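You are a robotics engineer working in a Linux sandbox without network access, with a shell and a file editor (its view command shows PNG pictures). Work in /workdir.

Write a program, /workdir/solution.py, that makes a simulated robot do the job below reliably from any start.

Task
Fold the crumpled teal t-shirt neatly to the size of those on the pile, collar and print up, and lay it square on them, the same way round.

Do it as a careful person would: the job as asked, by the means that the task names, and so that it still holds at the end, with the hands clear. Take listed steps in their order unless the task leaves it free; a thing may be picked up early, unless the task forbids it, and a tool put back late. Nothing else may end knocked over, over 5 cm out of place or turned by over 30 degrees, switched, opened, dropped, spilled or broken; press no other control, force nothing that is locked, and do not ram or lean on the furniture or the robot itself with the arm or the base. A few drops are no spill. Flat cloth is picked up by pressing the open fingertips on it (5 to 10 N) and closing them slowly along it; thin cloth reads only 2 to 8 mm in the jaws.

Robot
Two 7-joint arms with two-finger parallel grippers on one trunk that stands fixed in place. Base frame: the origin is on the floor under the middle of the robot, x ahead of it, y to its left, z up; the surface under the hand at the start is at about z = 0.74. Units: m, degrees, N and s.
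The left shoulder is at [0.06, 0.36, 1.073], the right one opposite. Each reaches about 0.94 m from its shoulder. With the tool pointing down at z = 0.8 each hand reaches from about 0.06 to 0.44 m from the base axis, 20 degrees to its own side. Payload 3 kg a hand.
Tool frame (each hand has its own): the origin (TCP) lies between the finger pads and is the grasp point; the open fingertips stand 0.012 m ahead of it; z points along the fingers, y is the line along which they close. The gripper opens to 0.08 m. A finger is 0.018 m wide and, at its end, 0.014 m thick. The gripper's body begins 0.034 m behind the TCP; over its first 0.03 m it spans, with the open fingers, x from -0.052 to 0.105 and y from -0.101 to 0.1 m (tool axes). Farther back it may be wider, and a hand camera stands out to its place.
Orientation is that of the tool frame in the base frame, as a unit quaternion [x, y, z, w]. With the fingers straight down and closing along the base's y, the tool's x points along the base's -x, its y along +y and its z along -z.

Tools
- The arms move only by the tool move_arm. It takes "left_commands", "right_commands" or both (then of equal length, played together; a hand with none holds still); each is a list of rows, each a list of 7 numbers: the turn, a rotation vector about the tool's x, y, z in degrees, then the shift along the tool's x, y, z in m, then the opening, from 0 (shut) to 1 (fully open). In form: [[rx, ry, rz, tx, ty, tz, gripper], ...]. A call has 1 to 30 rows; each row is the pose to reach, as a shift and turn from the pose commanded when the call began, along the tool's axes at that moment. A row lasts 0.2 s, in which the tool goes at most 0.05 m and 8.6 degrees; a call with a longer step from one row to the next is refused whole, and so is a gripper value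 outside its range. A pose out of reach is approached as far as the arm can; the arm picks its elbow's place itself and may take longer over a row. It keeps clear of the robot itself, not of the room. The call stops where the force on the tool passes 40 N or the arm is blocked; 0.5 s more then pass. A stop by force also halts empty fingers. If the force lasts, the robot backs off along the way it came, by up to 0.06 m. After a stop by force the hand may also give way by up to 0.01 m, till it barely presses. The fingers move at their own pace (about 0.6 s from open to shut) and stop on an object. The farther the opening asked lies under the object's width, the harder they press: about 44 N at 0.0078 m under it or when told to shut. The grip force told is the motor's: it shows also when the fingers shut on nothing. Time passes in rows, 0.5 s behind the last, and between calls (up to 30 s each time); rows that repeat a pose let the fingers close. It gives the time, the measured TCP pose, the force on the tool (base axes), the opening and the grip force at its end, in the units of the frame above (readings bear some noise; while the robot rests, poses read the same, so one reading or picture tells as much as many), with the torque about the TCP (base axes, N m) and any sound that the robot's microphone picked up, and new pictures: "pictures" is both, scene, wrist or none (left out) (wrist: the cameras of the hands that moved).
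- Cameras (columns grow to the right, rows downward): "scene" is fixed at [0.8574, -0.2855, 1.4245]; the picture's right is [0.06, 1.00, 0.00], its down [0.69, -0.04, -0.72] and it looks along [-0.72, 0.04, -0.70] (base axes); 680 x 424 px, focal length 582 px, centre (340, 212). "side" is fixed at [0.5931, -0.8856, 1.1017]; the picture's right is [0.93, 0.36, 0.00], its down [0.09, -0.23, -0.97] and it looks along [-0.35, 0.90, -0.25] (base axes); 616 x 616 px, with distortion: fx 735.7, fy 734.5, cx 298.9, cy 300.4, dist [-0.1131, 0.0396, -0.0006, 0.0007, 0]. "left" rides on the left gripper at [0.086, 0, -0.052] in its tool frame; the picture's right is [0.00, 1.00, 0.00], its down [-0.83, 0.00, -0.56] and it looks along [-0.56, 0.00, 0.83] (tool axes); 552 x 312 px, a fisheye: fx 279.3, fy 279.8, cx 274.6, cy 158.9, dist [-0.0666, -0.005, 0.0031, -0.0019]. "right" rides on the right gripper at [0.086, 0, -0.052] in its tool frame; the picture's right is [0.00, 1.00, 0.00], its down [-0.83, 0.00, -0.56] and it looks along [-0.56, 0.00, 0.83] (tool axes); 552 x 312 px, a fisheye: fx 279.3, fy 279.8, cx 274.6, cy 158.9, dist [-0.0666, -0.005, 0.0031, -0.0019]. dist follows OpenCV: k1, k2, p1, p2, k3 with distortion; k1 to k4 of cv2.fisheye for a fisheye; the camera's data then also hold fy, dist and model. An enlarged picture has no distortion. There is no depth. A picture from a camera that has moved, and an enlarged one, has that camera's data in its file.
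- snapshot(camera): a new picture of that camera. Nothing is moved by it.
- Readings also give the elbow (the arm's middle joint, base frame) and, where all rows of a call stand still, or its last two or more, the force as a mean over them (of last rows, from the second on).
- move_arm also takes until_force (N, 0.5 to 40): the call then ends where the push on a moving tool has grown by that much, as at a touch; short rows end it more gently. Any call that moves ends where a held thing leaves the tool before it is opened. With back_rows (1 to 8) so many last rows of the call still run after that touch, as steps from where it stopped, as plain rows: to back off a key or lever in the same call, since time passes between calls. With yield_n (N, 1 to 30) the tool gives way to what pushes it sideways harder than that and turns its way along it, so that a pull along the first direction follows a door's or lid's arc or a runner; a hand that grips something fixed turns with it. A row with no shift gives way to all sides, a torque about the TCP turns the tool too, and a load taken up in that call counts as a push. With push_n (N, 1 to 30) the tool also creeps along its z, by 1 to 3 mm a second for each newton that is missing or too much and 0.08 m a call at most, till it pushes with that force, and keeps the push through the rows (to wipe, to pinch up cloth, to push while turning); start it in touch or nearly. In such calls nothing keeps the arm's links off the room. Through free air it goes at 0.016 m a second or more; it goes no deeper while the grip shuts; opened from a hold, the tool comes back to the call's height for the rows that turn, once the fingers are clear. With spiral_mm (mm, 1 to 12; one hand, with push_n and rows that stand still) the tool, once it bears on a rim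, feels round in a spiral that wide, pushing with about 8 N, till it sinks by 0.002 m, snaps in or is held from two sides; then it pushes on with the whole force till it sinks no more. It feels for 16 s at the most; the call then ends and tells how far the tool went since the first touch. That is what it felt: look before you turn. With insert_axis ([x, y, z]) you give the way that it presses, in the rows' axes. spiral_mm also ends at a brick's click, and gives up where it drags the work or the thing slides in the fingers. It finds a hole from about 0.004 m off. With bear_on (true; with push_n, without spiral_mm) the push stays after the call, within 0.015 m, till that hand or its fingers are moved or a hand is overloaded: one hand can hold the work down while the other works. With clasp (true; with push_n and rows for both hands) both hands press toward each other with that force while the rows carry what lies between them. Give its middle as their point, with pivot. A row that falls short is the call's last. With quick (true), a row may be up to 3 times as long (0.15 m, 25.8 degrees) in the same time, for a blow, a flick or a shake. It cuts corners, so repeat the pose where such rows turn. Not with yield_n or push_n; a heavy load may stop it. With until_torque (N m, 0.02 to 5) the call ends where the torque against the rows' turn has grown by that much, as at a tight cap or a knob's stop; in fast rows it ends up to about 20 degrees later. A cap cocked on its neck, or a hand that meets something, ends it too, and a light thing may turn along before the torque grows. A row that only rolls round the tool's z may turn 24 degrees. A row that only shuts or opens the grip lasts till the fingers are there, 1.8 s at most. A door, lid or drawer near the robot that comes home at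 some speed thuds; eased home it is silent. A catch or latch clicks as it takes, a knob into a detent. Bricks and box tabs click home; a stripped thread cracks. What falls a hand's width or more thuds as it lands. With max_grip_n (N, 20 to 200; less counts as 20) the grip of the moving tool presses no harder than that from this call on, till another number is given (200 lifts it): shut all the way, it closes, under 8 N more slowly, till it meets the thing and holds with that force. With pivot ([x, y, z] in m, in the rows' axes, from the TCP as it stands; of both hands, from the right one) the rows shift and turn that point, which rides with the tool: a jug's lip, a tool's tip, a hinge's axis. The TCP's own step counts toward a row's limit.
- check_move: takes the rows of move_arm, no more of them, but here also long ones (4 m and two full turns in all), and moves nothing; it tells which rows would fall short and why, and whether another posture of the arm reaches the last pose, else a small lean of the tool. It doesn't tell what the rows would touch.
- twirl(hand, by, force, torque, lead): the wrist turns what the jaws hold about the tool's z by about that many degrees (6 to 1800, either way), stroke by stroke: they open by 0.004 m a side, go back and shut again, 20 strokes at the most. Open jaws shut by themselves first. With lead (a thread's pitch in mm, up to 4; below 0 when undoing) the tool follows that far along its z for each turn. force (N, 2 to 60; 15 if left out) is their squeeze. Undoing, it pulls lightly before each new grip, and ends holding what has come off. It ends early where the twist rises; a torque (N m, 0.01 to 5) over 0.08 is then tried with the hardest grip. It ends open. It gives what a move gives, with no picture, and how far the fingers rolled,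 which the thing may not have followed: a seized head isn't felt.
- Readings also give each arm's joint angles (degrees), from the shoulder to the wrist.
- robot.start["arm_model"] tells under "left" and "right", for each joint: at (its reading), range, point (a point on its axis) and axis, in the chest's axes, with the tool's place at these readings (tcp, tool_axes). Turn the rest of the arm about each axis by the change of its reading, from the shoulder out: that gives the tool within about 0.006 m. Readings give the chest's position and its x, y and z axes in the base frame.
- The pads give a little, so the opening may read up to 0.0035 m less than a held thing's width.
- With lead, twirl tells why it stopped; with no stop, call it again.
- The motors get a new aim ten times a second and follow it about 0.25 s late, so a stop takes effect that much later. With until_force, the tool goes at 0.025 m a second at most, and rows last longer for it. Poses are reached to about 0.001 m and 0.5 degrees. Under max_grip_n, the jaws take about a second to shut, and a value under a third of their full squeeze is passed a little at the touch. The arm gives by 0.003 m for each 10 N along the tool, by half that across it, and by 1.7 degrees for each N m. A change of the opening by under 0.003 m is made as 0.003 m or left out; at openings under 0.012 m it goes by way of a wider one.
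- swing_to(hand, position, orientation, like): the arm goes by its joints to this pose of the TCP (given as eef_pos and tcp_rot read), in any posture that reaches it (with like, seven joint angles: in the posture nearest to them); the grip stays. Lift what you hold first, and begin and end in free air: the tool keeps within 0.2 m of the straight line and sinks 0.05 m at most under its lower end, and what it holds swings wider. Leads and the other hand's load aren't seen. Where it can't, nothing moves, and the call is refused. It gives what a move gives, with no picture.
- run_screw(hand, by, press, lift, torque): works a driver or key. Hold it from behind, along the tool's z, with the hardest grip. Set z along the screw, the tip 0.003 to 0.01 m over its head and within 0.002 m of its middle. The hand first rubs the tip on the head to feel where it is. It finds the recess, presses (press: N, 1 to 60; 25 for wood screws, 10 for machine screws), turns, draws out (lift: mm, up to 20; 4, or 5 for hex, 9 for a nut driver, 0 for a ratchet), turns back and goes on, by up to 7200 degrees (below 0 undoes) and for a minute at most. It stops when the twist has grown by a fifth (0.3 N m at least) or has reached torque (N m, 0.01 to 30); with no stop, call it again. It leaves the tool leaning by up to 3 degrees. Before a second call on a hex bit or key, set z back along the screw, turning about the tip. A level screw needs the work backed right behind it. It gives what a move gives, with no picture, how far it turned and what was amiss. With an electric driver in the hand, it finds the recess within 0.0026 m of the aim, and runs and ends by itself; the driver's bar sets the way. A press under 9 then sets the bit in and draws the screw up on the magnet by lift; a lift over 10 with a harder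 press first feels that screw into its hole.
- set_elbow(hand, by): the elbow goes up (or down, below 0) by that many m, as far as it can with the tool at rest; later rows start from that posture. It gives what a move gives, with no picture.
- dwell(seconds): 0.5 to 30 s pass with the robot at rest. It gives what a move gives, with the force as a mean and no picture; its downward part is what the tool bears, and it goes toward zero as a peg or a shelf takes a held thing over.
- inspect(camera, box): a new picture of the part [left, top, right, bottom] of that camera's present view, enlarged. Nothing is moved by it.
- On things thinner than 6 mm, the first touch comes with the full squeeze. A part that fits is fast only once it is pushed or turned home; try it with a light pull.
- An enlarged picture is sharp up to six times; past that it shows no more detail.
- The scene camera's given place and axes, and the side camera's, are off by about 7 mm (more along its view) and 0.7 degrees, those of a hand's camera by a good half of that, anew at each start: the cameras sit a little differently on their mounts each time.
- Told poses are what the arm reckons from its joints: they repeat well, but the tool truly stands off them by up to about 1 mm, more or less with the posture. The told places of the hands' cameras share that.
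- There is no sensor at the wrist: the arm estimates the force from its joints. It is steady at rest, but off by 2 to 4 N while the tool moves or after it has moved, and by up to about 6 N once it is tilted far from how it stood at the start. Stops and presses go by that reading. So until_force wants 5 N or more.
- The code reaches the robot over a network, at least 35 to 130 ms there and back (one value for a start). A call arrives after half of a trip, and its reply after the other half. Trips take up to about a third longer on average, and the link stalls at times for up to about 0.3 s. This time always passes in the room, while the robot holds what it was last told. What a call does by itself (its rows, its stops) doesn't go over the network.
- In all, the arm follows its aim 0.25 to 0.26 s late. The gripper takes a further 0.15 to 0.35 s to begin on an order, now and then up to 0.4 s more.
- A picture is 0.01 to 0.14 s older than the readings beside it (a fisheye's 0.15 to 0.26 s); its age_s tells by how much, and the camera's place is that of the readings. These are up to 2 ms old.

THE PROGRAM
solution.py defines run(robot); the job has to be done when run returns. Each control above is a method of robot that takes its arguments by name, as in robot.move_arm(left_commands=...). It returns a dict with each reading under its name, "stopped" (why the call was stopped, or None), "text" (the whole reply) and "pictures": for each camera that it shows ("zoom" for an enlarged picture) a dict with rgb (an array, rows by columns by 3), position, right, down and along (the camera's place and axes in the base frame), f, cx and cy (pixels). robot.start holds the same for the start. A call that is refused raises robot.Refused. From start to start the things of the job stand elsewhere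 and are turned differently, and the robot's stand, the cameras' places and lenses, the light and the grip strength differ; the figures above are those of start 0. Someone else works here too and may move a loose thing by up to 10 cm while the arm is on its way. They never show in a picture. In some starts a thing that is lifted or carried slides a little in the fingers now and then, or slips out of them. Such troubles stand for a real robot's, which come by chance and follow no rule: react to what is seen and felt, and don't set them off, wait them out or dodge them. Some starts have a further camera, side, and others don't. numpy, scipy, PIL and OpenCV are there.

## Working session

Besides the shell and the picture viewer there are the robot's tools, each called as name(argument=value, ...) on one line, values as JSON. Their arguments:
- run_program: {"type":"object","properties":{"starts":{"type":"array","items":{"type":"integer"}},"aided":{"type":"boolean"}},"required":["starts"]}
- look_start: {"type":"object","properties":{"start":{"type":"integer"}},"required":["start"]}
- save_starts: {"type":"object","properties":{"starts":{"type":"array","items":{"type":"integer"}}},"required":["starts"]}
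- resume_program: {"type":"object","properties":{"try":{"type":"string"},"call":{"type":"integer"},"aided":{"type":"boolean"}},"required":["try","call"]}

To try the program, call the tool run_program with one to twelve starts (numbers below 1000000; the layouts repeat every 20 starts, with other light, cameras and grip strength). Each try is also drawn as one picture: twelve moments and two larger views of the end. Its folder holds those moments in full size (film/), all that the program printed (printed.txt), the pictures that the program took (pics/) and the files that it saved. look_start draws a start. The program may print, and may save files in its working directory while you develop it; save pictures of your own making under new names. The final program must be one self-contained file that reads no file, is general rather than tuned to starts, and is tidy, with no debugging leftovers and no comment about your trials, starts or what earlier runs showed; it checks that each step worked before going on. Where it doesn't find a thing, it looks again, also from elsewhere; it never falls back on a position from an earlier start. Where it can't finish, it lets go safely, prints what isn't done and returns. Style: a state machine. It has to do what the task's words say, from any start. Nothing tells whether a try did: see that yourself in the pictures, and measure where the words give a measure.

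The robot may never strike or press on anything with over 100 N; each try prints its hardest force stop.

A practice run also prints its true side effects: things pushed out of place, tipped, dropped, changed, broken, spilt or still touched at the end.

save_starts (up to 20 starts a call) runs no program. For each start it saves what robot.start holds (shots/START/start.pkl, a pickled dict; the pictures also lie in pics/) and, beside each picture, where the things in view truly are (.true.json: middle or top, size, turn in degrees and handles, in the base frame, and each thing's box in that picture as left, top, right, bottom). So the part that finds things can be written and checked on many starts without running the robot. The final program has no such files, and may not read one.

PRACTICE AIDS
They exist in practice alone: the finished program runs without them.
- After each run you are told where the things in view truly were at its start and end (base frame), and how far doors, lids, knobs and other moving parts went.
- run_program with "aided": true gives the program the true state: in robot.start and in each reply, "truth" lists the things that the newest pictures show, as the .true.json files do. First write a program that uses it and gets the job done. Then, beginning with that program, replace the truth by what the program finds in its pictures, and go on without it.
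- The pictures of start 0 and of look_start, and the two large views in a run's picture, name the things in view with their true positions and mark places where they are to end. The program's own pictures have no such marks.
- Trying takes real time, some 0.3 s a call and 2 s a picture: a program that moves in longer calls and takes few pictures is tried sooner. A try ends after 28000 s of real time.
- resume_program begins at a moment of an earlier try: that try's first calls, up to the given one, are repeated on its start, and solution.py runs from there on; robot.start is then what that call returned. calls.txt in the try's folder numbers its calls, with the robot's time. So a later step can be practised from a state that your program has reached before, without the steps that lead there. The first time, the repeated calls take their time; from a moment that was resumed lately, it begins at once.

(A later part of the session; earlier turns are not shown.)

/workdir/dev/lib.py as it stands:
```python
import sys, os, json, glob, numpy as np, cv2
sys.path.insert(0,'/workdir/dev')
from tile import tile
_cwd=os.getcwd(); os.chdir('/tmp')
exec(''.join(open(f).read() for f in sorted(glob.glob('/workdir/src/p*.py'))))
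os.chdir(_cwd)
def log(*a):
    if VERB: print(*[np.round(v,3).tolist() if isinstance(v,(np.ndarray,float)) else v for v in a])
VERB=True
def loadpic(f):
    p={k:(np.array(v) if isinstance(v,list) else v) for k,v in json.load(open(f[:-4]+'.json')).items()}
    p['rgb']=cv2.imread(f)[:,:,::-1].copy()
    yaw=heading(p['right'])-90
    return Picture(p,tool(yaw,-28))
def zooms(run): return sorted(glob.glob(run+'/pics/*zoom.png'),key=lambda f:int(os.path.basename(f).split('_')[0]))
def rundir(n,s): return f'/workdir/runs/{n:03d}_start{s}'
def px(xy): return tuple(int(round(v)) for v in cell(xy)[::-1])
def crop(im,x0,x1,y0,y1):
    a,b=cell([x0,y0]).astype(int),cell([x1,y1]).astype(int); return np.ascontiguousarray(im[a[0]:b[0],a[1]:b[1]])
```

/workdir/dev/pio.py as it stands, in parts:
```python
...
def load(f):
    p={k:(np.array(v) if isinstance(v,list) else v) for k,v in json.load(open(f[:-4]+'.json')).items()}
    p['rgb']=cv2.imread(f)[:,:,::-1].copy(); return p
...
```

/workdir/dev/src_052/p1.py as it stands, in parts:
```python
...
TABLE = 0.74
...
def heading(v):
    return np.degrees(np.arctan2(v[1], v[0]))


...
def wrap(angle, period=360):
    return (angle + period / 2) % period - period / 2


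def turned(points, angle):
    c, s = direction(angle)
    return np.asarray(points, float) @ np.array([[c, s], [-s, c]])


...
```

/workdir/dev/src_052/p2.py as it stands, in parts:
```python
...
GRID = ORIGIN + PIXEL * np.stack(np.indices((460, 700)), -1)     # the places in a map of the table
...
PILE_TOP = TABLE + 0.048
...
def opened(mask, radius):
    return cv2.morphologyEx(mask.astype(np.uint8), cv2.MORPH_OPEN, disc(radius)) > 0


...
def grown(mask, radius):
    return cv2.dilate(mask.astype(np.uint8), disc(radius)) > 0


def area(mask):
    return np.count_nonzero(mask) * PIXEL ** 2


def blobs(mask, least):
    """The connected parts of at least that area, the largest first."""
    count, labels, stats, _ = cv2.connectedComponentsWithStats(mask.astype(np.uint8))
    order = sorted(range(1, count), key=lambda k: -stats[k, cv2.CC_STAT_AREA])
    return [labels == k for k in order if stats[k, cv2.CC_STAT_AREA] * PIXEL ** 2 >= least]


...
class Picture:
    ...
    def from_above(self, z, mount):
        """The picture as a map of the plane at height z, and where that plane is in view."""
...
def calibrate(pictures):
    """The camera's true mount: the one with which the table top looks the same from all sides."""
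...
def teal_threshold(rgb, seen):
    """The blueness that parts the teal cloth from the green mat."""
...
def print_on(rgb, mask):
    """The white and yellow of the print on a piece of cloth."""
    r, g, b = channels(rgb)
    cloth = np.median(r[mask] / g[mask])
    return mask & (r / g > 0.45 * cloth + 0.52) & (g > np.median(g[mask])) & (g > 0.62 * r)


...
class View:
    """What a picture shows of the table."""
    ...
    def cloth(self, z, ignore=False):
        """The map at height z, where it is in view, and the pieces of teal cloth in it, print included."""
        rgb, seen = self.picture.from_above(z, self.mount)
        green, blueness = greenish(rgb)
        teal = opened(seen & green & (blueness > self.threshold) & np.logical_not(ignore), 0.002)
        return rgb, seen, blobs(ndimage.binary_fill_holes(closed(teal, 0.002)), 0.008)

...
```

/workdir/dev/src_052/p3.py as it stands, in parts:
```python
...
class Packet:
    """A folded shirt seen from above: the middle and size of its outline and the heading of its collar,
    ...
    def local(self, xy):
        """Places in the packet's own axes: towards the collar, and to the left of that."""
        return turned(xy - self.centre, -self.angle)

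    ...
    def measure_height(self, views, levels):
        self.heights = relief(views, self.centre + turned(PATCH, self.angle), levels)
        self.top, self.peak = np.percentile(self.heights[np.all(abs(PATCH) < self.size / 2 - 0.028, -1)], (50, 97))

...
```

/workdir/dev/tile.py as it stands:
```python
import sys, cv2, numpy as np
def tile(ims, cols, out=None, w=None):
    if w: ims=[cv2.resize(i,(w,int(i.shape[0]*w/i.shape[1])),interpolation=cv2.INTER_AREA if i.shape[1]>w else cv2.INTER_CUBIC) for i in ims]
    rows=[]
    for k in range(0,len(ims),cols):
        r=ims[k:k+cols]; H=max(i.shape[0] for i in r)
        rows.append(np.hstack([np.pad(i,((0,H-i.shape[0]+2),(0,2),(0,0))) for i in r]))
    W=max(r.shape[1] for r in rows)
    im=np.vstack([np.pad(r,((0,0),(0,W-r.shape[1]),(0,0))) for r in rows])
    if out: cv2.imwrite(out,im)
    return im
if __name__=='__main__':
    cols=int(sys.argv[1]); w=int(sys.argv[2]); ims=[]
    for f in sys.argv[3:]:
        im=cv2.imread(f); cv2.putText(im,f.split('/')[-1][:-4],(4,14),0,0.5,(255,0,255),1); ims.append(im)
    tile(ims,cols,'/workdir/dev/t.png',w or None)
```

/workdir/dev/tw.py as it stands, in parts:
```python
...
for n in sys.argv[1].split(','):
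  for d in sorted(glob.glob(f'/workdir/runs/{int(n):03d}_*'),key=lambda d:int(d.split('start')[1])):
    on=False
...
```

```bash
cd /workdir; sed -n 830,1240p solution.py; cat dev/end.py
```

```text
    def picture(self, xy, z, yaw=None, box=WIDE):
        arms = self.arms
        arms.park_left()
        rot = tool(azimuth("right", xy) + 165 if yaw is None else yaw, -28)
        arms.swing("right", at(xy, z) - rot.apply([0.086, 0, -0.052]), rot)
        arms.call("dwell", seconds=0.5)
        return Picture(arms.call("inspect", camera="right", box=box)["pictures"]["zoom"], arms.rot["right"])

    def view(self, xy, z, yaw=None, box=WIDE):
        return View(self.picture(xy, z, yaw, box), self.mount, self.threshold)

    def see_shirt(self, z=TABLE + 0.006, y=CENTRE_Y):
        """The shirt on the table and the print on it, looked for from several places if need be."""
        ignore = inside_box(self.pile.centre, self.pile.angle, 0.29, 0.25)
        for xy, box in (((0.48, y), NARROW), ((0.45, -0.35), WIDE), ((0.42, -0.05), WIDE)):
            rgb, seen, pieces = self.view(xy, 1.37, 180, box).cloth(z, ignore)
            if pieces and (box is WIDE or area(grown(pieces[0], 0.004) & ~seen) < 0.0001):
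                return pieces[0], print_on(rgb, pieces[0])
        raise OutOfSight("the shirt is not in sight on the table")

    def see_packet(self, xy, angle, z):
        """The folded cloth near xy, with its top at about z, seen from above each of its sides."""
        views, masks, whites = [], [], []
        for side in (1, -1):
            place = xy + 0.08 * side * direction(angle + 90)
            views.append(self.view(place - (0.02, 0), 1.27, azimuth("right", xy) + 165, NARROW))
            rgb, _, pieces = views[-1].cloth(z - 0.01)
            if not pieces:
                raise Setback("no folded shirt is in sight")
            masks.append(min(pieces, key=lambda piece: np.linalg.norm(GRID[piece].mean(0) - xy)))
            whites.append(print_on(rgb, masks[-1]))
        if area(masks[0] & masks[1]) < 0.008:
            raise Setback("two views of the folded shirt disagree")
        packet = Packet(masks[0] & masks[1], whites[0] | whites[1])
        packet.measure_height(views, np.arange(z - 0.05, z + 0.05, 0.002))
        return packet

    def see_tub(self):
        for xy in (self.tub_at, (0.58, -0.08), (0.68, -0.30), (0.75, -0.58)):
            tub = self.view(np.minimum(np.subtract(xy, (0.03, 0)), (0.76, 0.1)), 1.24).tub()
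            if tub:
                return tub
        raise Setback("the tub is not in sight")

    def allowed(self, tolerance):
        """A tolerance, eased a little with every fold that had to be undone."""
        return tolerance * min(1.35, 1 + 0.12 * self.rejects)

    def require(self, neat, what):
        if not neat:
            self.rejects += 1
            raise Setback(f"{what} is not neat")

    # -------- states: finding the things and making room

    def survey(self):
        """Learns the camera's mount and the cloth's colour, and finds the pile and the tub."""
        pictures = [self.picture((0.55, -0.40), 1.38), self.picture((0.50, -0.45), 1.24, 0),
                    self.picture((0.56, -0.08), 1.30)]
        self.threshold = teal_threshold(*pictures[0].from_above(TABLE, np.zeros(6)))
        self.mount = calibrate(pictures)
        views = [View(picture, self.mount, self.threshold) for picture in pictures]
        piles = find_piles(views[0]) or find_piles(self.view((0.45, -0.70), 1.35))
        if not piles:
            raise Setback("the pile is not in sight")
        self.pile = self.see_packet(piles[0].centre, piles[0].angle, PILE_TOP)
        self.size = self.pile.size + (0.013, 0.003)
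        tub = views[2].tub() or views[0].tub()
        if not tub:
            return self.assess
        self.tub_at = tub[0]
        return self.park_tub

    def slide_tub(self, tub, path):
        """Slides the tub by a wall along the rest of a path. Tells whether it stood at the end already."""
        arms = self.arms
        self.tub_at, seen_angle, _, width = tub
        angles = [angle + wrap(seen_angle - angle, 180) for _, angle in path]
        walls = [self.tub_at + turned([0, 0.004 - width / 2], angle) for angle in angles]
        k = int(np.argmin([np.linalg.norm(wall - xy) for wall, (xy, _) in zip(walls, path)]))
        if np.linalg.norm(walls[k] - path[-1][0]) < 0.025 and abs(angles[k] - path[-1][1]) < 12:
            return True
        grip = at(walls[k], TUB_RIM - 0.017)
        arms.swing("right", at(grip, HOVER), leaning("right", grip, angles[k]))
        arms.move({"right": [(at(grip, TUB_RIM + 0.03), None, 0.8)]})
        if not arms.move({"right": [(grip,)]}, until_force=8):
            raise Setback("the fingers did not get over the tub's wall")
        arms.set_opening(["right"], 0.0, max_grip_n=40)
        if arms.width("right") < HELD:
            raise Setback("the fingers missed the tub's wall")
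        self.undone["tub"] = "the tub is not back in its place"
        arms.carry({"right": [(at(xy, TUB_RIM - 0.016), tool(angle)) for xy, angle in path[k + 1:] or path[-1:]]},
                   step=0.03, turn=6, until_force=18)
        arms.set_opening(["right"], 0.6, max_grip_n=200)
        self.tub_at = path[-1][0] + turned([0, width / 2], path[-1][1])
        return False

    def park_tub(self):
        """Slides the tub to the far side of the pile, so that there is room to spread the shirt."""
        tub = centre, angle, _, width = self.see_tub()
        home = self.tub_path[0] if "tub" in self.undone else (centre + turned([0, 0.004 - width / 2], angle), angle)
        far, nearer = max(0.775, self.pile.centre[0] + 0.21), 0.015 * min(self.stalls, 2)
        stations = [(0.735, min(home[0][1] - 0.03, -0.16), -20), (0.745, -0.30, -60),
                    (far - 0.015, -0.45, -85), (far, -0.62, -90)]
        self.tub_path = [home] + [((x - nearer, y), turn) for x, y, turn in stations]
        return self.assess if self.slide_tub(tub, self.tub_path) else self.park_tub

    def return_tub(self):
        if "tub" in self.undone and not self.slide_tub(self.see_tub(), self.tub_path[::-1]):
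            return self.return_tub
        self.undone.pop("tub", None)
        self.arms.rise()
        return None

    # -------- states: spreading the shirt

    def assess(self):
        """Chooses the next step that brings the shirt nearer to lying flat, back up, collar away."""
        try:
            mask, white = self.see_shirt()
        except OutOfSight:
            return self.check_pile
        edge = outline(mask)
        if self.history[-1] == "swap":
            if self.plan_lay(Shape([*SWAP_END - (0, MIDDLE[0]), -90, 1, 1]), edge, 1):
                return self.lay
        elif area(mask) > 0.55 * PATTERN_AREA:
            shape = fit_shape(mask)
            left = shape.wearers_left(white)
            if shape.flat and left == 1 and self.ready_to_fold(shape, edge):
                self.shape, self.plan = shape, edge
                return self.fold_left
            if shape.match > 0.885 and self.plan_lay(shape, edge, left):
                return self.lay
        if self.history[-1] == "streak" and self.plan_tips(edge):
            return self.lay
        edge = edge[[can_streak(p) for p in edge]]
        if not len(edge):
            raise Setback("the shirt is out of reach")
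        away_from = {"streak": STREAK_END, "tips": (2.0, CENTRE_Y)}.get(self.history[-1], GRID[mask].mean(0))
        point = edge[np.argmax(np.linalg.norm(edge - away_from, axis=1))]
        self.plan = (*tip(mask, point, 0.016 + self.deeper()), TABLE)
        return self.streak

    def deeper(self):
        """How much farther in to pinch after pinches that took nothing."""
        return 0.006 * min(self.misses, 3)

    def ready_to_fold(self, shape, edge):
        tips = [shape.corner(edge, mirrored(SLEEVE_TIP, s), (0.2, s), 0)[0] for s in (1, -1)]
        lays = len(list(takewhile(lambda step: step in ("hem", "shoulders"), self.history[:-5:-1])))
        return (lays > 0 and abs(shape.angle) < 7 and np.all(abs(shape.place((0, 0)) - (HEM_X, CENTRE_Y)) < 0.03)
                and shape.match > 0.955 - 0.014 * lays and np.linalg.norm(tips[0] - tips[1]) > 0.46 - 0.027 * lays)

    def plan_tips(self, edge):
        """Finds the two ends of a shirt that is drawn out to its full length."""
        a, b = sorted(diameter(edge), key=lambda p: -p[1])
        inward = (0.016 + self.deeper()) * unit(b - a)
        points = {"left": a + inward, "right": b - inward}
        self.plan = "tips", points, np.linalg.norm(points["left"] - points["right"]) + 0.01
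        return np.linalg.norm(a - b) > 0.44 and can_pinch(points)

    def plan_lay(self, shape, edge, left):
        """Finds a pair of corners that lie free and within reach. The back comes up with the collar away only
        if the left hand gets the wearer's left side; where it can't, the hem is put down for a swap of hands."""
        for kind, corner in (("hem", HEM_CORNER), ("shoulders", SHOULDER_SEAM)):
            sides = {side: mirrored(corner, side) for side in (1, -1)}
            if self.history[-2:] == [kind, kind] or not all(shape.single(p, 0.02) for p in sides.values()):
                continue
            if kind == "hem":
                rims = {s: shape.corner(edge, point, (-1, s), 0)[0] for s, point in sides.items()}
                inset = np.array([0.006 + self.deeper(), -0.014])
            else:
                rims = {s: nearest(edge, shape.place(point)) for s, point in sides.items()}
                inset = np.array([-0.008 - self.deeper(), -0.004])
            places = {s: rims[s] + shape.place(p + mirrored(inset, s)) - shape.place(p) for s, p in sides.items()}
            span = 2 * (corner[1] + inset[1])
            span = np.clip(np.linalg.norm(places[1] - places[-1]), span - 0.02, span + 0.015) + 0.004
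            for side in (left or 1, -(left or 1)):
                points = {"left": places[side], "right": places[-side]}
                if can_pinch(points):
                    self.plan = "swap" if kind == "hem" and left == -side else kind, points, span
                    return True
        return False

    def streak(self):
        """Lets the shirt hang from one tip and draws it out along the table."""
        arms = self.arms
        xy, out, surface = self.plan
        yaw = azimuth("right", xy) + 45 + wrap(out - azimuth("right", xy) - 45, 180)
        arms.pinch({"right": (xy, leaning("right", at(xy, TOUCH), yaw))}, 0.6, surface)
        hang = np.array([0.36, 0.07, 1.29])
        clear = 1.22 if np.linalg.norm(xy - self.pile.centre) < 0.3 else 0
        arms.carry({"right": [(at(xy, max(clear, TABLE + 0.12)),),
                              (at((xy + hang[:2]) / 2, max(clear, 1.10)), tool(90)), (hang, tool(118))]})
        arms.carry({"right": [(at(STREAK_END, TOUCH + 0.012),)]})
        arms.set_opening(["right"], 0.6)
        self.history.append("streak")
        return self.assess

    def lay(self):
        """Lets the shirt hang from both hands and draws it over the table as they come down."""
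        arms = self.arms
        kind, points, span = self.plan
        angle = pair_angle(points)
        middle, apart = (points["left"] + points["right"]) / 2, np.linalg.norm(points["left"] - points["right"])
        arms.pinch({h: (points[h], leaning(h, at(points[h], TOUCH), pair_yaw(h, angle))) for h in HANDS},
                   0.5 if kind == "shoulders" else 0.55)
        path = np.array([(*pose, span) for pose in LAYS[kind]])
        lifted = (*middle, TABLE + 0.1, angle, min(apart, span))
        arms.carry(pair_ways(np.linspace(lifted, path[0], 5)))
        for leg in np.split(path[1:], np.flatnonzero(path[1:, 2] > 1.2) + 1):
            arms.call("dwell", seconds=0.5)
            arms.carry(pair_ways(leg))
        arms.set_opening(HANDS, 0.35)
        ahead = unit(path[-1, :2] - path[-2, :2])
        arms.move({h: [(arms.pos[h] + at(0.022 * ahead, 0.002),), (arms.pos[h] + at(0.03 * ahead, 0.05),)]
                   for h in HANDS})
        self.history.append(kind)
        return self.assess

    # -------- states: folding

    def fold_side(self, shape, edge, side, line, drag, rise):
        """Turns the left (1) or right (-1) side over a line that far from the middle, by its hem and sleeve.
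        The open fingers then stroke the flap's edge flat."""
        arms = self.arms
        out = side * direction(shape.angle + 90)
        points = {"left": shape.corner(edge, mirrored(HEM_CORNER, side), (-1, side), 0.02)[0] + 0.008 * out,
                  "right": shape.corner(edge, mirrored(SLEEVE_TIP, side), (0.2, side), 0.016)[0]}
        points = {h: xy - self.deeper() * out for h, xy in points.items()}
        yaws = {"left": shape.angle, "right": shape.angle + 180}
        arms.pinch({h: (points[h], leaning(h, at(points[h], TOUCH), yaws[h])) for h in HANDS}, 0.5)
        ways, strokes = {h: [] for h in HANDS}, {}
        for h, bend, stroke, lift in (("left", 0.0135, 0.02, 0.004), ("right", 0.0175, 0.04, -0.002)):
            radius = (points[h] - shape.centre) @ out - line - bend
            for f in np.linspace(0, 1, 13):
                p = at(points[h] + out * (drag - radius * (1 - np.cos(np.pi * f))),
                       TOUCH + 0.004 + f * rise + 0.75 * radius * np.sin(np.pi * f))
                ways[h].append((p, tilted(leaning(h, p, yaws[h]), out, 15 * f)))
            strokes[h] = [(p + at(-s * out, z),) for s, z in ((0.008, lift), (stroke, lift), (stroke + 0.015, 0.05))]
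        arms.carry(ways, step=0.03)
        arms.set_opening(HANDS, 0.35)
        arms.move(strokes)
        self.history.append("fold")

    def fold_left(self):
        self.fold_side(self.shape, self.plan, 1, self.size[1] / 2, DRAG, 0.009)
        return self.fold_right

    def fold_right(self):
        mask, _ = self.see_shirt(y=CENTRE_Y + DRAG)
        left = self.shape.angle + 90
        shape = refine_shape(mask, [*self.shape.centre + DRAG * direction(left), *self.shape.values[2:],
                                    left, self.size[1] / 2])
        error = shape.values[6] - self.size[1] / 2
        self.require(shape.match > 0.91 and abs(error) < self.allowed(0.018)
                     and abs(wrap(shape.values[5] - shape.angle - 90)) < self.allowed(6), "the first side")
        self.fold_side(shape, outline(mask), -1, self.size[1] / 2 - error / 2, 0.0, 0.016)
        return self.fold_half

    def fold_half(self):
        """Lifts the strip by its shoulders, which draws the hem to a known place, and lays them on the hem."""
        arms = self.arms
        mask, _ = self.see_shirt(TABLE + 0.01, CENTRE_Y + DRAG)
        centre, axis, length, width = box_around(mask)
        self.require(abs(width - self.size[1]) < self.allowed(0.018) and length > 0.40 and abs(axis) < 15
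                     and area(mask) > 0.88 * length * width, "the strip")
        local = turned(outline(mask) - centre, -axis)
        sides = local[abs(local[:, 0] - (length / 2 - 0.045)) < 0.012, 1]
        points = {}
        for h, across in (("left", sides.max() - 0.015), ("right", sides.min() + 0.015)):
            shoulder = local[abs(local[:, 1] - across) < 0.004, 0].max()
            points[h] = centre + turned([shoulder - 0.010 - self.deeper(), across], axis)
        arms.pinch({h: (xy, leaning(h, at(xy, TOUCH), pair_yaw(h, axis), 14)) for h, xy in points.items()}, 0.55)
        lift = 0.79 - points["left"][0]
        end = lift + 0.124 - 2 * (self.size[0] - self.deeper())

        def way(*steps):
            along = direction(axis)
            return {h: [(at(xy + ahead * along, z), tilted(tool(pair_yaw(h, axis), 14), along, tilt))
                        for ahead, z, tilt in steps] for h, xy in points.items()}

        arms.carry(way((0.3 * lift, 0.84, 14), (lift, 0.94, 24)))
        arms.carry(way((lift - 0.09, 0.93, 20), (end + 0.125, 0.87, 20), (end + 0.04, 0.815, 20), (end, 0.785, 20)),
                   step=0.03)
        arms.set_opening(HANDS, 0.35)
        arms.move(way((end - 0.027, 0.79, 20), (end - 0.045, 0.86, -5)))
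        self.history.append("fold")
        return self.check_packet

    # -------- states: onto the pile

    def check_packet(self):
        """Finds the folded shirt, looks at the pile once more, and measures the shirt against it."""
        rough = Packet(*self.see_shirt(TABLE + 0.018, CENTRE_Y + DRAG))
        pile = self.see_packet(self.pile.centre, self.pile.angle, PILE_TOP)
        if pile.print_up and np.all(abs(pile.size - self.pile.size) < 0.015):
            self.pile = pile
        packet = self.packet = self.see_packet(rough.centre, rough.angle, TABLE + 0.033)
        self.require(packet.print_up, "the folded shirt")
        if (1 - packet.fill < self.allowed(0.10) and packet.bulge < self.allowed(0.009)
                and np.all(abs(packet.size - self.size) < self.allowed(0.016))
                and abs(packet.local(packet.print_at)[1] + 0.002) < self.allowed(0.011)):
            return self.tow
        return self.undo(packet.print_at, packet.angle, TABLE)

    def tow(self):
        """Tows the folded shirt by one side across the table and up onto the pile, and strokes that side flat.
        Held nearer to its fold than to its collar, the loose collar trails and is not dragged under."""
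        arms, pile, packet = self.arms, self.pile, self.packet
        edge = np.array([-0.035, -packet.size[1] / 2])
        pull = heading(edge + (0, 0.016))
        end = wrap(pile.angle + pull - 2 + 90) - 90
        arms.scoop("right", packet.centre + turned(edge, packet.angle), packet.angle)
        start = arms.pos["right"][:2]
        goal = pile.centre + turned(packet.local(start) + (-0.004, 0.012), pile.angle)
        places, headings = tow_track(start, packet.angle + pull, goal - 0.01 * direction(end), end)
        gone = np.cumsum(np.linalg.norm(np.diff(places, axis=0, prepend=[start]), axis=1))
        heights = np.interp(gone[-1] - gone, (0, 0.06, 0.235, 0.32, 0.42, 0.5),
                            (PILE_TOP + 0.077, PILE_TOP + 0.087, PILE_TOP + 0.08, 0.82, 0.79, 0.778))
        poses = [*zip(np.c_[places, heights], headings), (at(goal, PILE_TOP + 0.04), end)]
        arms.carry({"right": [(p, leaning("right", p, a - pull, roll=20, max_roll=20)) for p, a in poses]}, step=0.03)
        out = direction(pile.angle - 90)
        arms.move({"right": [(at(goal + 0.012 * out, PILE_TOP + 0.04), None, 0.4), ()]})
        arms.move({"right": [(at(goal + s * out, PILE_TOP + z),)
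                             for s, z in ((0.008, 0.032), (0.035, 0.032), (0.05, 0.08))]}, step=0.012)
        self.history.append("tow")
        return self.check_pile

    def check_pile(self):
        """Accepts the shirt on the pile, or takes it off to begin anew. The pile's own collar looks just like
        the shirt's, so the height tells whether the shoulders are covered."""
        pile = self.pile
        heap = self.see_packet(pile.centre, pile.angle, PILE_TOP + 0.03)
        if heap.peak < pile.top + 0.014:
            raise Setback("the shirt is neither on the table nor on the pile")
        beyond = abs(pile.local(heap.edge)).max(0) - pile.size / 2
        print_off = pile.local(heap.print_at) - pile.local(pile.print_at)
        shoulders = min(heap.height_at(pile.centre + turned((pile.size[0] / 2 - 0.028, y), pile.angle))
                        for y in (0.055, -0.055))
        square = (np.all(beyond < 0.021) and np.all(heap.size - pile.size < 0.024)
                  and np.all(abs(print_off - (0.012, 0)) < self.allowed(0.014))
                  and abs(wrap(heap.angle - pile.angle, 90)) < self.allowed(7))
        smooth = heap.bulge < self.allowed(0.011) and shoulders > pile.top + 0.009 and heap.peak < pile.top + 0.06
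        if heap.print_up and square and smooth:
            del self.undone["shirt"]
            return self.return_tub
        return self.undo(heap.print_at, pile.angle, PILE_TOP + 0.003)

    def undo(self, print_at, angle, surface):
        """Plans to shake out a shirt that is not neat, by its collar."""
        self.rejects += 1
        self.plan = print_at + 0.085 * direction(angle), angle, surface
        return self.streak

    # -------- the machine

    def recover(self):
        self.arms.let_go()
        return self.after_recovery

    def note_setback(self, state, setback):
        """Chooses the state to go on with once the hands have let go."""
        self.stalls += 1
        self.misses += isinstance(setback, Missed)
        again = isinstance(setback, Missed) and self.misses < 4
        if state in (self.survey, self.park_tub, self.return_tub):
            self.after_recovery = state
        elif again and state in (self.fold_right, self.fold_half):
            self.after_recovery = state
        elif again and state == self.tow:
            self.after_recovery = self.check_packet
        elif state != self.recover:
            self.after_recovery = self.assess
            if not again:
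                self.history.append("setback")

    def run_from(self, state, steps):
        """Runs states till one names no next, or till there is no more headway. Tells whether it came to an end."""
        self.stalls = 0
        for _ in range(steps):
            done = len(self.history)
            try:
                state = state()
                if len(self.history) > done:
                    self.misses = self.stalls = 0
            except (Setback, *SENSELESS_PICTURE) as setback:
                print(f"Setback in {state.__name__}: {setback}")
                self.note_setback(state, setback)
                state = self.recover
            if state is None or self.stalls > MAX_STALLS:
                break
        return state is None

    def run(self):
        if not self.run_from(self.survey, MAX_STEPS):
            self.after_recovery = self.return_tub
            self.run_from(self.recover, MAX_STALLS)
        print("Not done: " + "; ".join(self.undone.values()) + "." if self.undone else "Done.")


def run(robot):
    Job(robot).run()
# end.py run [w cols]: replays the packet and heap measures from a try's pictures (no log needed)
from lib import *
import lib; lib.VERB=False
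from multiprocessing import Pool
if __name__=="__main__": n=int(sys.argv[1]); w=int(sys.argv[2]); cols=int(sys.argv[3])
def measure(V,xy,z):
    M=[];W=[]
    for v in V:
        rgb,_,p=v.cloth(z-0.01); M.append(min(p,key=lambda q:np.linalg.norm(GRID[q].mean(0)-xy))); W.append(print_on(rgb,M[-1]))
    p=Packet(M[0]&M[1],W[0]|W[1]); p.measure_height(V,np.arange(z-0.05,z+0.05,0.002)); return p
def ortho(v,c,a,z,txt,box=True):
    s=np.linspace(-0.15,0.15,w); g=c+turned(np.stack(np.meshgrid(-s,-s,indexing='ij'),-1),a)
    uv=v.picture.pixels(g,z,v.mount).astype(np.float32); im=cv2.remap(v.picture.data['rgb'][:,:,::-1],uv[...,0],uv[...,1],cv2.INTER_CUBIC).copy()
    k=w/0.3; cv2.rectangle(im,(int(w/2-k*0.089),int(w/2-k*0.108)),(int(w/2+k*0.089),int(w/2+k*0.108)),(255,255,255),1)
    cv2.putText(im,txt,(3,12),0,0.45,(255,255,255),1); return im
def one(d):
    s=d.split('start')[1]; Z=zooms(d); P3=[loadpic(f) for f in Z[:3]]; thr=teal_threshold(*P3[0].from_above(TABLE,np.zeros(6))); m=calibrate(P3)
    pos=[np.array(json.load(open(f[:-4]+'.json'))['position']) for f in Z]; ks=[k for k,p in enumerate(pos) if abs(p[2]-1.27)<0.012]
    pairs=[];i=0
    while i<len(ks)-1:
        if ks[i+1]==ks[i]+1: pairs.append(ks[i]); i+=2
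        else: i+=1
    out=[];pile=None;rej=[];last=None;pk=None
    for k in pairs:
        V=[View(loadpic(f),m,thr) for f in Z[k:k+2]]; xy=(pos[k]+pos[k+1])[:2]/2+(0.02,0); call=os.path.basename(Z[k]).split('_')[0]
        try:
            if xy[1]>-0.45:
                p=measure(V,xy,TABLE+0.033); pk=ortho(V[1],p.centre,p.angle,0.765,f'{s} packet {call}'); rej.append(pk)
                out.append(f'  packet {call} {p.size[0]:.3f}x{p.size[1]:.3f} fill{p.fill:.3f} py{1e3*p.local(p.print_at)[1]:.0f} b{1e3*p.bulge:.0f} up{int(p.print_up)}'); continue
            p=measure(V,xy,PILE_TOP)
            if pile is None or p.top<pile.top+0.012: pile=p; continue
            h=measure(V,xy,PILE_TOP+0.03); beyond=abs(pile.local(h.edge)).max(0)-pile.size/2; po=pile.local(h.print_at)-pile.local(pile.print_at)
            sh=min(h.height_at(pile.centre+turned((pile.size[0]/2-0.028,y),pile.angle)) for y in (0.055,-0.055))
            out.append(f'  HEAP {call} {h.size[0]:.3f}x{h.size[1]:.3f} beyond{(1e3*beyond).round()} po{(1e3*po).round()} ang{wrap(h.angle-pile.angle,90):.1f} b{1e3*h.bulge:.0f} sh{1e3*(sh-pile.top):.0f} pk{1e3*(h.peak-pile.top):.0f}')
            last=[ortho(v,pile.centre,pile.angle,0.808,f'{s} placed {call}') for v in V]; rej.append(last[1])
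        except Exception as e: out.append(f'  {call} error {e}')
    return s,out,last or [],rej
if __name__=='__main__':
    R=Pool(4).map(one,sorted(glob.glob(f'/workdir/runs/{n:03d}_*'),key=lambda d:int(d.split('start')[1])))
    for s,out,_,_ in R: print(s); print('\n'.join(out))
    tile([i for r in R for i in r[2]],cols,'/workdir/dev/t.png'); tile([cv2.resize(i,(200,200),interpolation=cv2.INTER_AREA) for r in R for i in r[3]],9,'/workdir/dev/t1.png')
```

```bash
cd /workdir/runs; for d in 052_* 053_*; do f=$(ls $d/pics/*.png | head -1); l=$(ls $d/pics/*.png | tail -1); echo "$d $(stat -c %y $f | cut -c12-19) $(stat -c %y $l | cut -c12-19) $(stat -c %y $d/film.png | cut -c12-19) $(wc -l < $d/calls.txt)"; done; ls 053_start1012; ls 053_start1012/film; cat ../dev/lib.py | head -60; nproc
```

```text
052_start1000 00:00:00 00:00:00 00:00:00 806
052_start1001 00:00:00 00:00:00 00:00:00 507
052_start1002 00:00:00 00:00:00 00:00:00 273
052_start1003 00:00:00 00:00:00 00:00:00 1061
052_start1004 00:00:00 00:00:00 00:00:00 1185
052_start1005 00:00:00 00:00:00 00:00:00 233
052_start1006 00:00:00 00:00:00 00:00:00 826
052_start1007 00:00:00 00:00:00 00:00:00 1141
052_start1008 00:00:00 00:00:00 00:00:00 537
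052_start1009 00:00:00 00:00:00 00:00:00 594
053_start1010 00:00:00 00:00:00 00:00:00 536
053_start1011 00:00:00 00:00:00 00:00:00 1525
053_start1012 00:00:00 00:00:00 00:00:00 234
053_start1013 00:00:00 00:00:00 00:00:00 235
053_start1014 00:00:00 00:00:00 00:00:00 1109
053_start1015 00:00:00 00:00:00 00:00:00 636
053_start1016 00:00:00 00:00:00 00:00:00 251
053_start1017 00:00:00 00:00:00 00:00:00 476
053_start1018 00:00:00 00:00:00 00:00:00 458
053_start1019 00:00:00 00:00:00 00:00:00 239
calls.txt
film
film.png
pics
printed.txt
solution.py
00_0s.png
01_24s.png
02_43s.png
03_84s.png
04_113s.png
05_144s.png
06_174s.png
07_221s.png
08_276s.png
09_345s.png
10_408s.png
11_491s.png
import sys, os, json, glob, numpy as np, cv2
sys.path.insert(0,'/workdir/dev')
from tile import tile
_cwd=os.getcwd(); os.chdir('/tmp')
exec(''.join(open(f).read() for f in sorted(glob.glob('/workdir/src/p*.py'))))
os.chdir(_cwd)
def log(*a):
    if VERB: print(*[np.round(v,3).tolist() if isinstance(v,(np.ndarray,float)) else v for v in a])
VERB=True
def loadpic(f):
    p={k:(np.array(v) if isinstance(v,list) else v) for k,v in json.load(open(f[:-4]+'.json')).items()}
    p['rgb']=cv2.imread(f)[:,:,::-1].copy()
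    yaw=heading(p['right'])-90
    return Picture(p,tool(yaw,-28))
def zooms(run): return sorted(glob.glob(run+'/pics/*zoom.png'),key=lambda f:int(os.path.basename(f).split('_')[0]))
def rundir(n,s): return f'/workdir/runs/{n:03d}_start{s}'
def px(xy): return tuple(int(round(v)) for v in cell(xy)[::-1])
def crop(im,x0,x1,y0,y1):
    a,b=cell([x0,y0]).astype(int),cell([x1,y1]).astype(int); return np.ascontiguousarray(im[a[0]:b[0],a[1]:b[1]])
2
```

```bash
cd /workdir/dev; cat > skew.py <<'EOF'
from lib import *
import lib; lib.VERB=False
from multiprocessing import Pool
TR={'1010':((0.466,-0.768,-75),(0.561,-0.729)),'1011':((0.501,-0.735,-88),(0.594,-0.749)),'1012':((0.443,-0.833,-83),(0.536,-0.85)),'1013':((0.48,-0.833,-79),(0.578,-0.823)),'1014':((0.489,-0.799,-101),(0.587,-0.829)),'1015':((0.461,-0.7,-111),(0.551,-0.744)),'1016':((0.465,-0.71,-86),(0.569,-0.712)),'1017':((0.458,-0.773,-83),(0.556,-0.762)),'1018':((0.461,-0.748,-93),(0.569,-0.754)),'1019':((0.508,-0.881,-87),(0.612,-0.866))}
def measure(V,xy,z):
    M=[];W=[]
    for v in V:
        rgb,_,p=v.cloth(z-0.01); M.append(min(p,key=lambda q:np.linalg.norm(GRID[q].mean(0)-xy))); W.append(print_on(rgb,M[-1]))
    p=Packet(M[0]&M[1],W[0]|W[1]); p.measure_height(V,np.arange(z-0.05,z+0.05,0.002)); p.white=W[0]|W[1]; return p
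def axes(p):
    daisy=blobs(p.white,0)[0]; text=p.white&~daisy; d=GRID[daisy].mean(0); T=GRID[text]
    if len(T)<5: return d,np.nan,np.nan,0,0
    w,v=np.linalg.eigh(np.cov(T.T)); a=heading(d-T.mean(0))
    return d,a,a+wrap(heading(v[:,0])-a,180),area(text),np.sqrt(w[1])
def one(d):
    s=d.split('start')[1]; Z=zooms(d); P3=[loadpic(f) for f in Z[:3]]; thr=teal_threshold(*P3[0].from_above(TABLE,np.zeros(6))); m=calibrate(P3)
    pos=[np.array(json.load(open(f[:-4]+'.json'))['position']) for f in Z]; ks=[k for k,p in enumerate(pos) if abs(p[2]-1.27)<0.012]
    pairs=[];i=0
    while i<len(ks)-1:
        if ks[i+1]==ks[i]+1: pairs.append(ks[i]); i+=2
        else: i+=1
    out=[];pile=None
    for k in pairs:
        xy=(pos[k]+pos[k+1])[:2]/2+(0.02,0); call=os.path.basename(Z[k]).split('_')[0]
        if xy[1]>-0.45: continue
        V=[View(loadpic(f),m,thr) for f in Z[k:k+2]]
        p=measure(V,xy,PILE_TOP)
        if pile is None or p.top<pile.top+0.012: pile=p; continue
        h=measure(V,xy,PILE_TOP+0.03); d0,a0,t0,ar0,l0=axes(pile); d1,a1,t1,ar1,l1=axes(h)
        off=pile.local(d1)[1]-pile.local(d0)[1]
        out.append(f'{s} {call}: pile a{wrap(a0-pile.angle):.1f} t{wrap(t0-pile.angle):.1f} ar{1e6*ar0:.0f} l{1e3*l0:.0f} | heap a{wrap(a1-a0):.1f} t{wrap(t1-t0):.1f} ar{1e6*ar1:.0f} l{1e3*l1:.0f} daisy{1e3*off:.0f} neckA{1e3*(off+0.115*np.radians(wrap(a1-a0))):.0f} neckT{1e3*(off+0.115*np.radians(wrap(t1-t0))):.0f}')
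    if s in TR and out:
        (x,y,a),n=TR[s]; out[-1]+=f'  TRUE {1e3*turned(np.subtract(n,(x,y)),-(a+90))[1]:.0f}'
    elif out: out[-1]+='  final'
    return out
if __name__=='__main__':
    D=[d for n in sys.argv[1:] for d in sorted(glob.glob(f'/workdir/runs/{int(n):03d}_*'))]
    for o in Pool(2).imap(one,D): print('\n'.join(o),flush=True)
EOF
time python3 skew.py 53 52
```

```text
1010 573: pile a-2.6 t-7.1 ar2020 l33 | heap a2.9 t-1.1 ar1932 l35 daisy5 neckA11 neckT3  TRUE 13
1011 236: pile a-1.5 t-4.3 ar1936 l33 | heap a-1.3 t-5.5 ar1892 l34 daisy1 neckA-2 neckT-10
1011 882: pile a-1.3 t-2.5 ar1956 l33 | heap a-8.3 t-10.9 ar1980 l40 daisy-23 neckA-40 neckT-45
1011 1583: pile a-1.2 t-4.0 ar1948 l33 | heap a-7.0 t-6.2 ar1860 l34 daisy-13 neckA-27 neckT-26  TRUE -17
1012 256: pile a-5.9 t-23.0 ar1752 l37 | heap a-14.1 t-12.0 ar1904 l43 daisy-5 neckA-33 neckT-29  TRUE -28
1013 257: pile a-4.6 t-10.8 ar1900 l36 | heap a-1.0 t-8.6 ar2048 l41 daisy-6 neckA-8 neckT-24  TRUE -9
1014 637: pile a-3.9 t-2.3 ar1828 l33 | heap a-2.7 t-11.8 ar1884 l37 daisy-12 neckA-17 neckT-36
1014 1160: pile a-4.7 t-4.5 ar1832 l33 | heap a-7.3 t-9.1 ar1860 l37 daisy-3 neckA-18 neckT-22  TRUE -11
1015 458: pile a-0.7 t-2.2 ar1964 l34 | heap a3.1 t0.6 ar2112 l36 daisy4 neckA10 neckT5
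1015 676: pile a-2.3 t-0.7 ar2008 l35 | heap a-3.2 t-9.9 ar1964 l38 daisy-6 neckA-13 neckT-26  TRUE -9
1016 274: pile a-4.5 t-18.2 ar2008 l39 | heap a-7.3 t-1.2 ar1944 l46 daisy-7 neckA-21 neckT-9  TRUE -9
1017 248: pile a-7.4 t-15.3 ar2080 l39 | heap a-6.3 t-8.8 ar2140 l43 daisy-13 neckA-26 neckT-31
1017 512: pile a-8.2 t-14.8 ar2076 l38 | heap a-4.2 t-5.1 ar1988 l41 daisy-1 neckA-9 neckT-11  TRUE -1
1018 277: pile a-5.3 t-9.3 ar1984 l36 | heap a-5.9 t-10.2 ar2064 l43 daisy-13 neckA-25 neckT-33
1018 492: pile a-11.2 t-31.9 ar2052 l43 | heap a6.5 t12.1 ar2012 l40 daisy-10 neckA3 neckT14  TRUE -0
1019 261: pile a-9.0 t-19.1 ar2056 l39 | heap a-0.4 t0.6 ar1992 l40 daisy-2 neckA-3 neckT-1  TRUE 10
1000 629: pile a-1.4 t-0.8 ar1948 l33 | heap a3.8 t1.4 ar1816 l34 daisy10 neckA18 neckT13
1000 851: pile a0.4 t2.3 ar1920 l32 | heap a0.9 t-10.7 ar1860 l34 daisy5 neckA7 neckT-16  final
1001 542: pile a-3.4 t-8.1 ar2028 l34 | heap a0.3 t1.7 ar1916 l33 daisy-0 neckA0 neckT3  final
1002 298: pile a-3.8 t-9.1 ar1936 l34 | heap a-5.0 t-2.7 ar1964 l39 daisy-12 neckA-22 neckT-18  final
1003 1113: pile a-4.0 t-6.5 ar2036 l36 | heap a0.8 t-12.0 ar1932 l42 daisy-11 neckA-9 neckT-35  final
1004 733: pile a-3.3 t-3.8 ar1820 l34 | heap a13.0 t9.4 ar1912 l34 daisy8 neckA34 neckT27
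1004 1238: pile a-3.0 t-4.9 ar1788 l34 | heap a-3.8 t-9.2 ar1888 l36 daisy-4 neckA-12 neckT-22  final
1005 256: pile a-2.4 t-1.7 ar2000 l34 | heap a-3.8 t-3.2 ar1936 l36 daisy0 neckA-7 neckT-6  final
1006 872: pile a-9.0 t-25.5 ar2104 l40 | heap a6.3 t17.4 ar2064 l39 daisy4 neckA16 neckT38  final
1007 841: pile a-3.6 t-1.7 ar2020 l33 | heap a-7.0 t-13.9 ar1940 l39 daisy-20 neckA-34 neckT-48
1007 1192: pile a-2.1 t-1.9 ar2016 l33 | heap a-3.9 t-4.3 ar1988 l35 daisy-0 neckA-8 neckT-9  final
1008 574: pile a-1.7 t-3.9 ar2028 l33 | heap a3.2 t1.1 ar1904 l33 daisy16 neckA22 neckT18  final
1009 632: pile a-7.5 t-31.1 ar2148 l42 | heap a5.0 t15.4 ar2048 l40 daisy3 neckA13 neckT34  final
real	0m24.081s
user	0m41.610s
sys	0m3.009s
```

```bash
cd /workdir/dev; cat > sk2.py <<'EOF'
from skew import *
ims=[]
for n,s,k in ((53,1018,None),(53,1012,None),(52,1009,None),(53,1010,None)):
    d=rundir(n,s); Z=zooms(d); P3=[loadpic(f) for f in Z[:3]]; thr=teal_threshold(*P3[0].from_above(TABLE,np.zeros(6))); m=calibrate(P3)
    pos=[np.array(json.load(open(f[:-4]+'.json'))['position']) for f in Z]; ks=[k for k,p in enumerate(pos) if abs(p[2]-1.27)<0.012 and p[1]<-0.5]
    for k,z in ((ks[0],PILE_TOP),(ks[-2],PILE_TOP+0.03)):
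        xy=(pos[k]+pos[k+1])[:2]/2+(0.02,0); V=[View(loadpic(f),m,thr) for f in Z[k:k+2]]; p=measure(V,xy,z)
        im=V[0].cloth(z-0.01)[0][:,:,::-1].copy(); im[p.white]=(0,0,255); ims.append(cv2.resize(crop(im,xy[0]-.16,xy[0]+.16,xy[1]-.16,xy[1]+.16),(320,320),interpolation=cv2.INTER_NEAREST))
tile(ims,4,'/workdir/dev/t.png')
EOF
python3 sk2.py
```

```text
(no output)
```

View /workdir/dev/t.png

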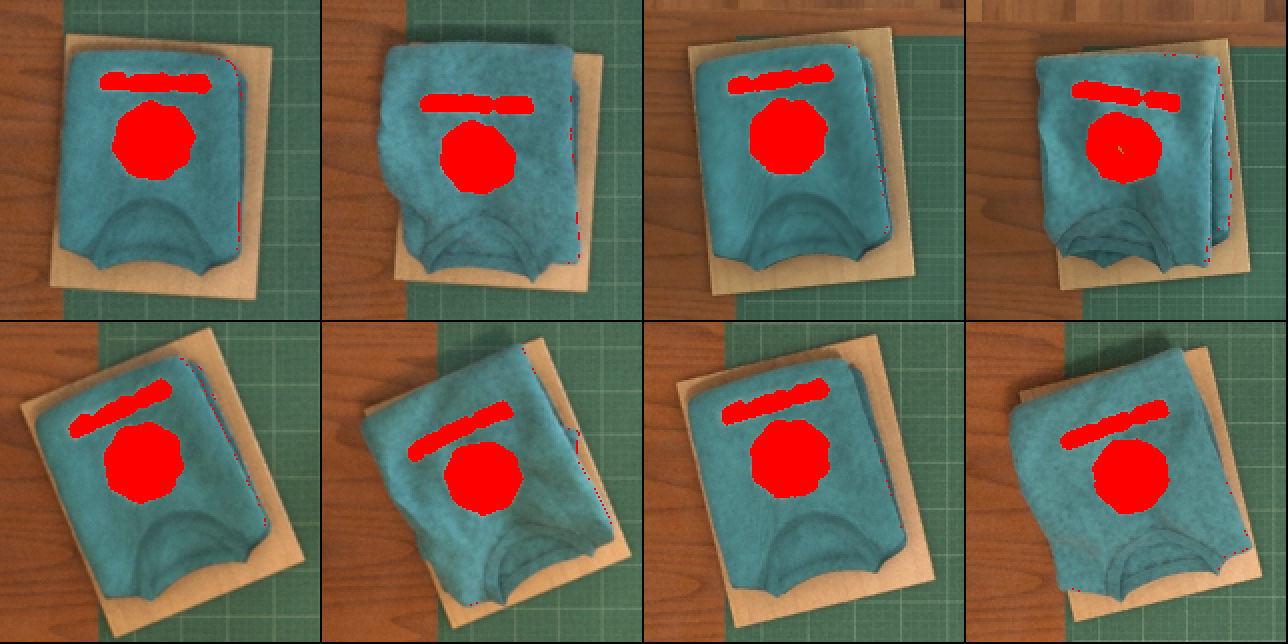

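```bash
cd /workdir/dev; python3 - <<'EOF'
import re
s=open('skew.py').read()
s=s.replace("daisy=blobs(p.white,0)[0]; text=p.white&~daisy; d=GRID[daisy].mean(0); T=GRID[text]",
"daisy=opened(ndimage.binary_fill_holes(p.white),0.018); text=opened(p.white&~grown(daisy,0.004),0.004); d=GRID[daisy].mean(0); T=GRID[text]")
open('skew.py','w').write(s)
EOF
time python3 skew.py 53 52 51
```

```text
1010 573: pile a-1.6 t0.3 ar1976 l32 | heap a3.9 t3.4 ar1864 l32 daisy6 neckA13 neckT12  TRUE 13
1011 236: pile a-0.2 t1.2 ar1896 l31 | heap a-1.0 t-3.2 ar1848 l32 daisy1 neckA-1 neckT-6
1011 882: pile a-0.2 t1.2 ar1908 l32 | heap a-4.2 t-4.7 ar1884 l32 daisy-23 neckA-31 neckT-32
1011 1583: pile a-0.5 t1.4 ar1888 l32 | heap a-6.3 t-4.8 ar1792 l32 daisy-13 neckA-26 neckT-22  TRUE -17
1012 256: pile a-1.2 t0.4 ar1640 l30 | heap a-9.3 t-16.6 ar1720 l32 daisy-5 neckA-24 neckT-38  TRUE -28
1013 257: pile a-1.4 t0.9 ar1804 l31 | heap a3.0 t-4.2 ar1892 l31 daisy-6 neckA0 neckT-14  TRUE -9
1014 637: pile a-1.6 t0.0 ar1704 l30 | heap a0.5 t-4.0 ar1768 l31 daisy-12 neckA-11 neckT-20
1014 1160: pile a-1.6 t0.0 ar1704 l30 | heap a-5.3 t-8.1 ar1752 l31 daisy-3 neckA-14 neckT-19  TRUE -11
1015 458: pile a0.0 t1.2 ar1820 l32 | heap a2.2 t2.0 ar1920 l32 daisy4 neckA9 neckT8
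1015 676: pile a-0.3 t1.1 ar1824 l32 | heap a-1.4 t-0.2 ar1740 l32 daisy-6 neckA-9 neckT-6  TRUE -9
1016 274: pile a0.9 t1.8 ar1776 l31 | heap a0.1 t-4.9 ar1648 l32 daisy-6 neckA-6 neckT-16  TRUE -9
1017 248: pile a-0.1 t1.7 ar1860 l31 | heap a-3.1 t-6.6 ar1892 l31 daisy-13 neckA-19 neckT-26
1017 512: pile a-1.3 t0.6 ar1864 l31 | heap a-3.3 t-3.8 ar1828 l32 daisy-0 neckA-7 neckT-8  TRUE -1
1018 277: pile a-1.3 t0.1 ar1872 l32 | heap a-1.3 t-4.3 ar1880 l32 daisy-12 neckA-15 neckT-21
1018 492: pile a-2.3 t-1.3 ar1836 l31 | heap a2.9 t-0.3 ar1892 l32 daisy-10 neckA-4 neckT-11  TRUE -0
1019 261: pile a-2.5 t-0.1 ar1868 l31 | heap a0.4 t0.5 ar1840 l32 daisy-2 neckA-1 neckT-1  TRUE 10
1000 629: pile a0.1 t1.8 ar1900 l31 | heap a3.8 t3.5 ar1760 l32 daisy10 neckA17 neckT17
1000 851: pile a0.7 t2.3 ar1876 l31 | heap a1.9 t-6.7 ar1816 l32 daisy5 neckA9 neckT-9  final
1001 542: pile a-1.3 t0.3 ar1960 l31 | heap a-0.6 t-1.5 ar1864 l31 daisy-0 neckA-1 neckT-3  final
1002 298: pile a-1.0 t0.8 ar1848 l31 | heap a-4.8 t-5.2 ar1804 l32 daisy-12 neckA-22 neckT-23  final
1003 1113: pile a-0.8 t1.4 ar1872 l32 | heap a1.5 t-4.8 ar1744 l32 daisy-11 neckA-8 neckT-21  final
1004 733: pile a-0.2 t1.1 ar1736 l31 | heap a11.4 t6.1 ar1872 l33 daisy8 neckA31 neckT20
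1004 1238: pile a0.0 t1.2 ar1704 l31 | heap a-3.0 t-3.1 ar1752 l32 daisy-4 neckA-10 neckT-10  final
1005 256: pile a-0.1 t1.8 ar1920 l31 | heap a-1.8 t-3.9 ar1816 l31 daisy0 neckA-3 neckT-8  final
1006 872: pile a-2.0 t-0.2 ar1896 l31 | heap a2.8 t-1.5 ar1876 l32 daisy3 neckA9 neckT0  final
1007 841: pile a-2.5 t-0.2 ar1948 l31 | heap a-2.5 t-1.3 ar1824 l31 daisy-20 neckA-25 neckT-22
1007 1192: pile a-1.1 t0.6 ar1960 l32 | heap a-1.9 t1.2 ar1908 l32 daisy0 neckA-4 neckT3  final
1008 574: pile a-1.3 t1.1 ar1976 l32 | heap a3.5 t2.3 ar1860 l32 daisy16 neckA23 neckT21  final
1009 632: pile a-0.7 t1.6 ar1972 l32 | heap a4.0 t0.3 ar1912 l32 daisy3 neckA11 neckT3  final
80 235: pile a-1.1 t0.8 ar1876 l31 | heap a-0.6 t-5.7 ar1968 l32 daisy-1 neckA-3 neckT-13  final
83 194: pile a0.8 t2.2 ar2064 l32 | heap a-6.3 t-7.3 ar2084 l32 daisy-11 neckA-24 neckT-26  final
85 238: pile a-0.8 t0.5 ar2088 l32 | heap a-6.2 t-5.8 ar2008 l32 daisy-2 neckA-14 neckT-14  final
86 560: pile a-1.4 t-0.0 ar1780 l31 | heap a4.0 t-4.1 ar1592 l32 daisy-8 neckA-0 neckT-17  final
87 612: pile a-0.8 t1.3 ar1820 l31 | heap a-0.0 t-0.9 ar1824 l32 daisy-10 neckA-10 neckT-12  final
89 214: pile a-1.6 t-0.2 ar1860 l31 | heap a2.7 t1.1 ar1836 l32 daisy6 neckA11 neckT8
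89 745: pile a-1.9 t-0.1 ar1884 l31 | heap a10.5 t6.8 ar1936 l32 daisy21 neckA43 neckT35
89 941: pile a-1.7 t-0.2 ar1880 l32 | heap a2.5 t2.6 ar1880 l32 daisy-10 neckA-5 neckT-5  final
91 420: pile a-0.6 t1.0 ar1884 l31 | heap a4.3 t-3.7 ar1824 l32 daisy-6 neckA3 neckT-13  final
92 286: pile a-1.1 t0.9 ar1624 l30 | heap a-4.0 t-5.7 ar1688 l31 daisy-9 neckA-17 neckT-21  final
94 255: pile a0.3 t1.8 ar1812 l31 | heap a-3.1 t-8.6 ar1788 l32 daisy-6 neckA-12 neckT-23  final
96 424: pile a-1.4 t0.1 ar1656 l31 | heap a-2.1 t-4.1 ar1700 l31 daisy9 neckA5 neckT1
96 600: pile a0.3 t1.5 ar1648 l31 | heap a-3.5 t-12.4 ar1532 l33 daisy-5 neckA-12 neckT-30  final
98 518: pile a-1.3 t-0.2 ar1708 l31 | heap a1.2 t-3.4 ar1760 l33 daisy-9 neckA-6 neckT-16  final
99 277: pile a-0.3 t1.2 ar1968 l32 | heap a8.2 t3.7 ar1984 l32 daisy17 neckA33 neckT24  final
real	0m36.499s
user	1m4.947s
sys	0m4.855s
```

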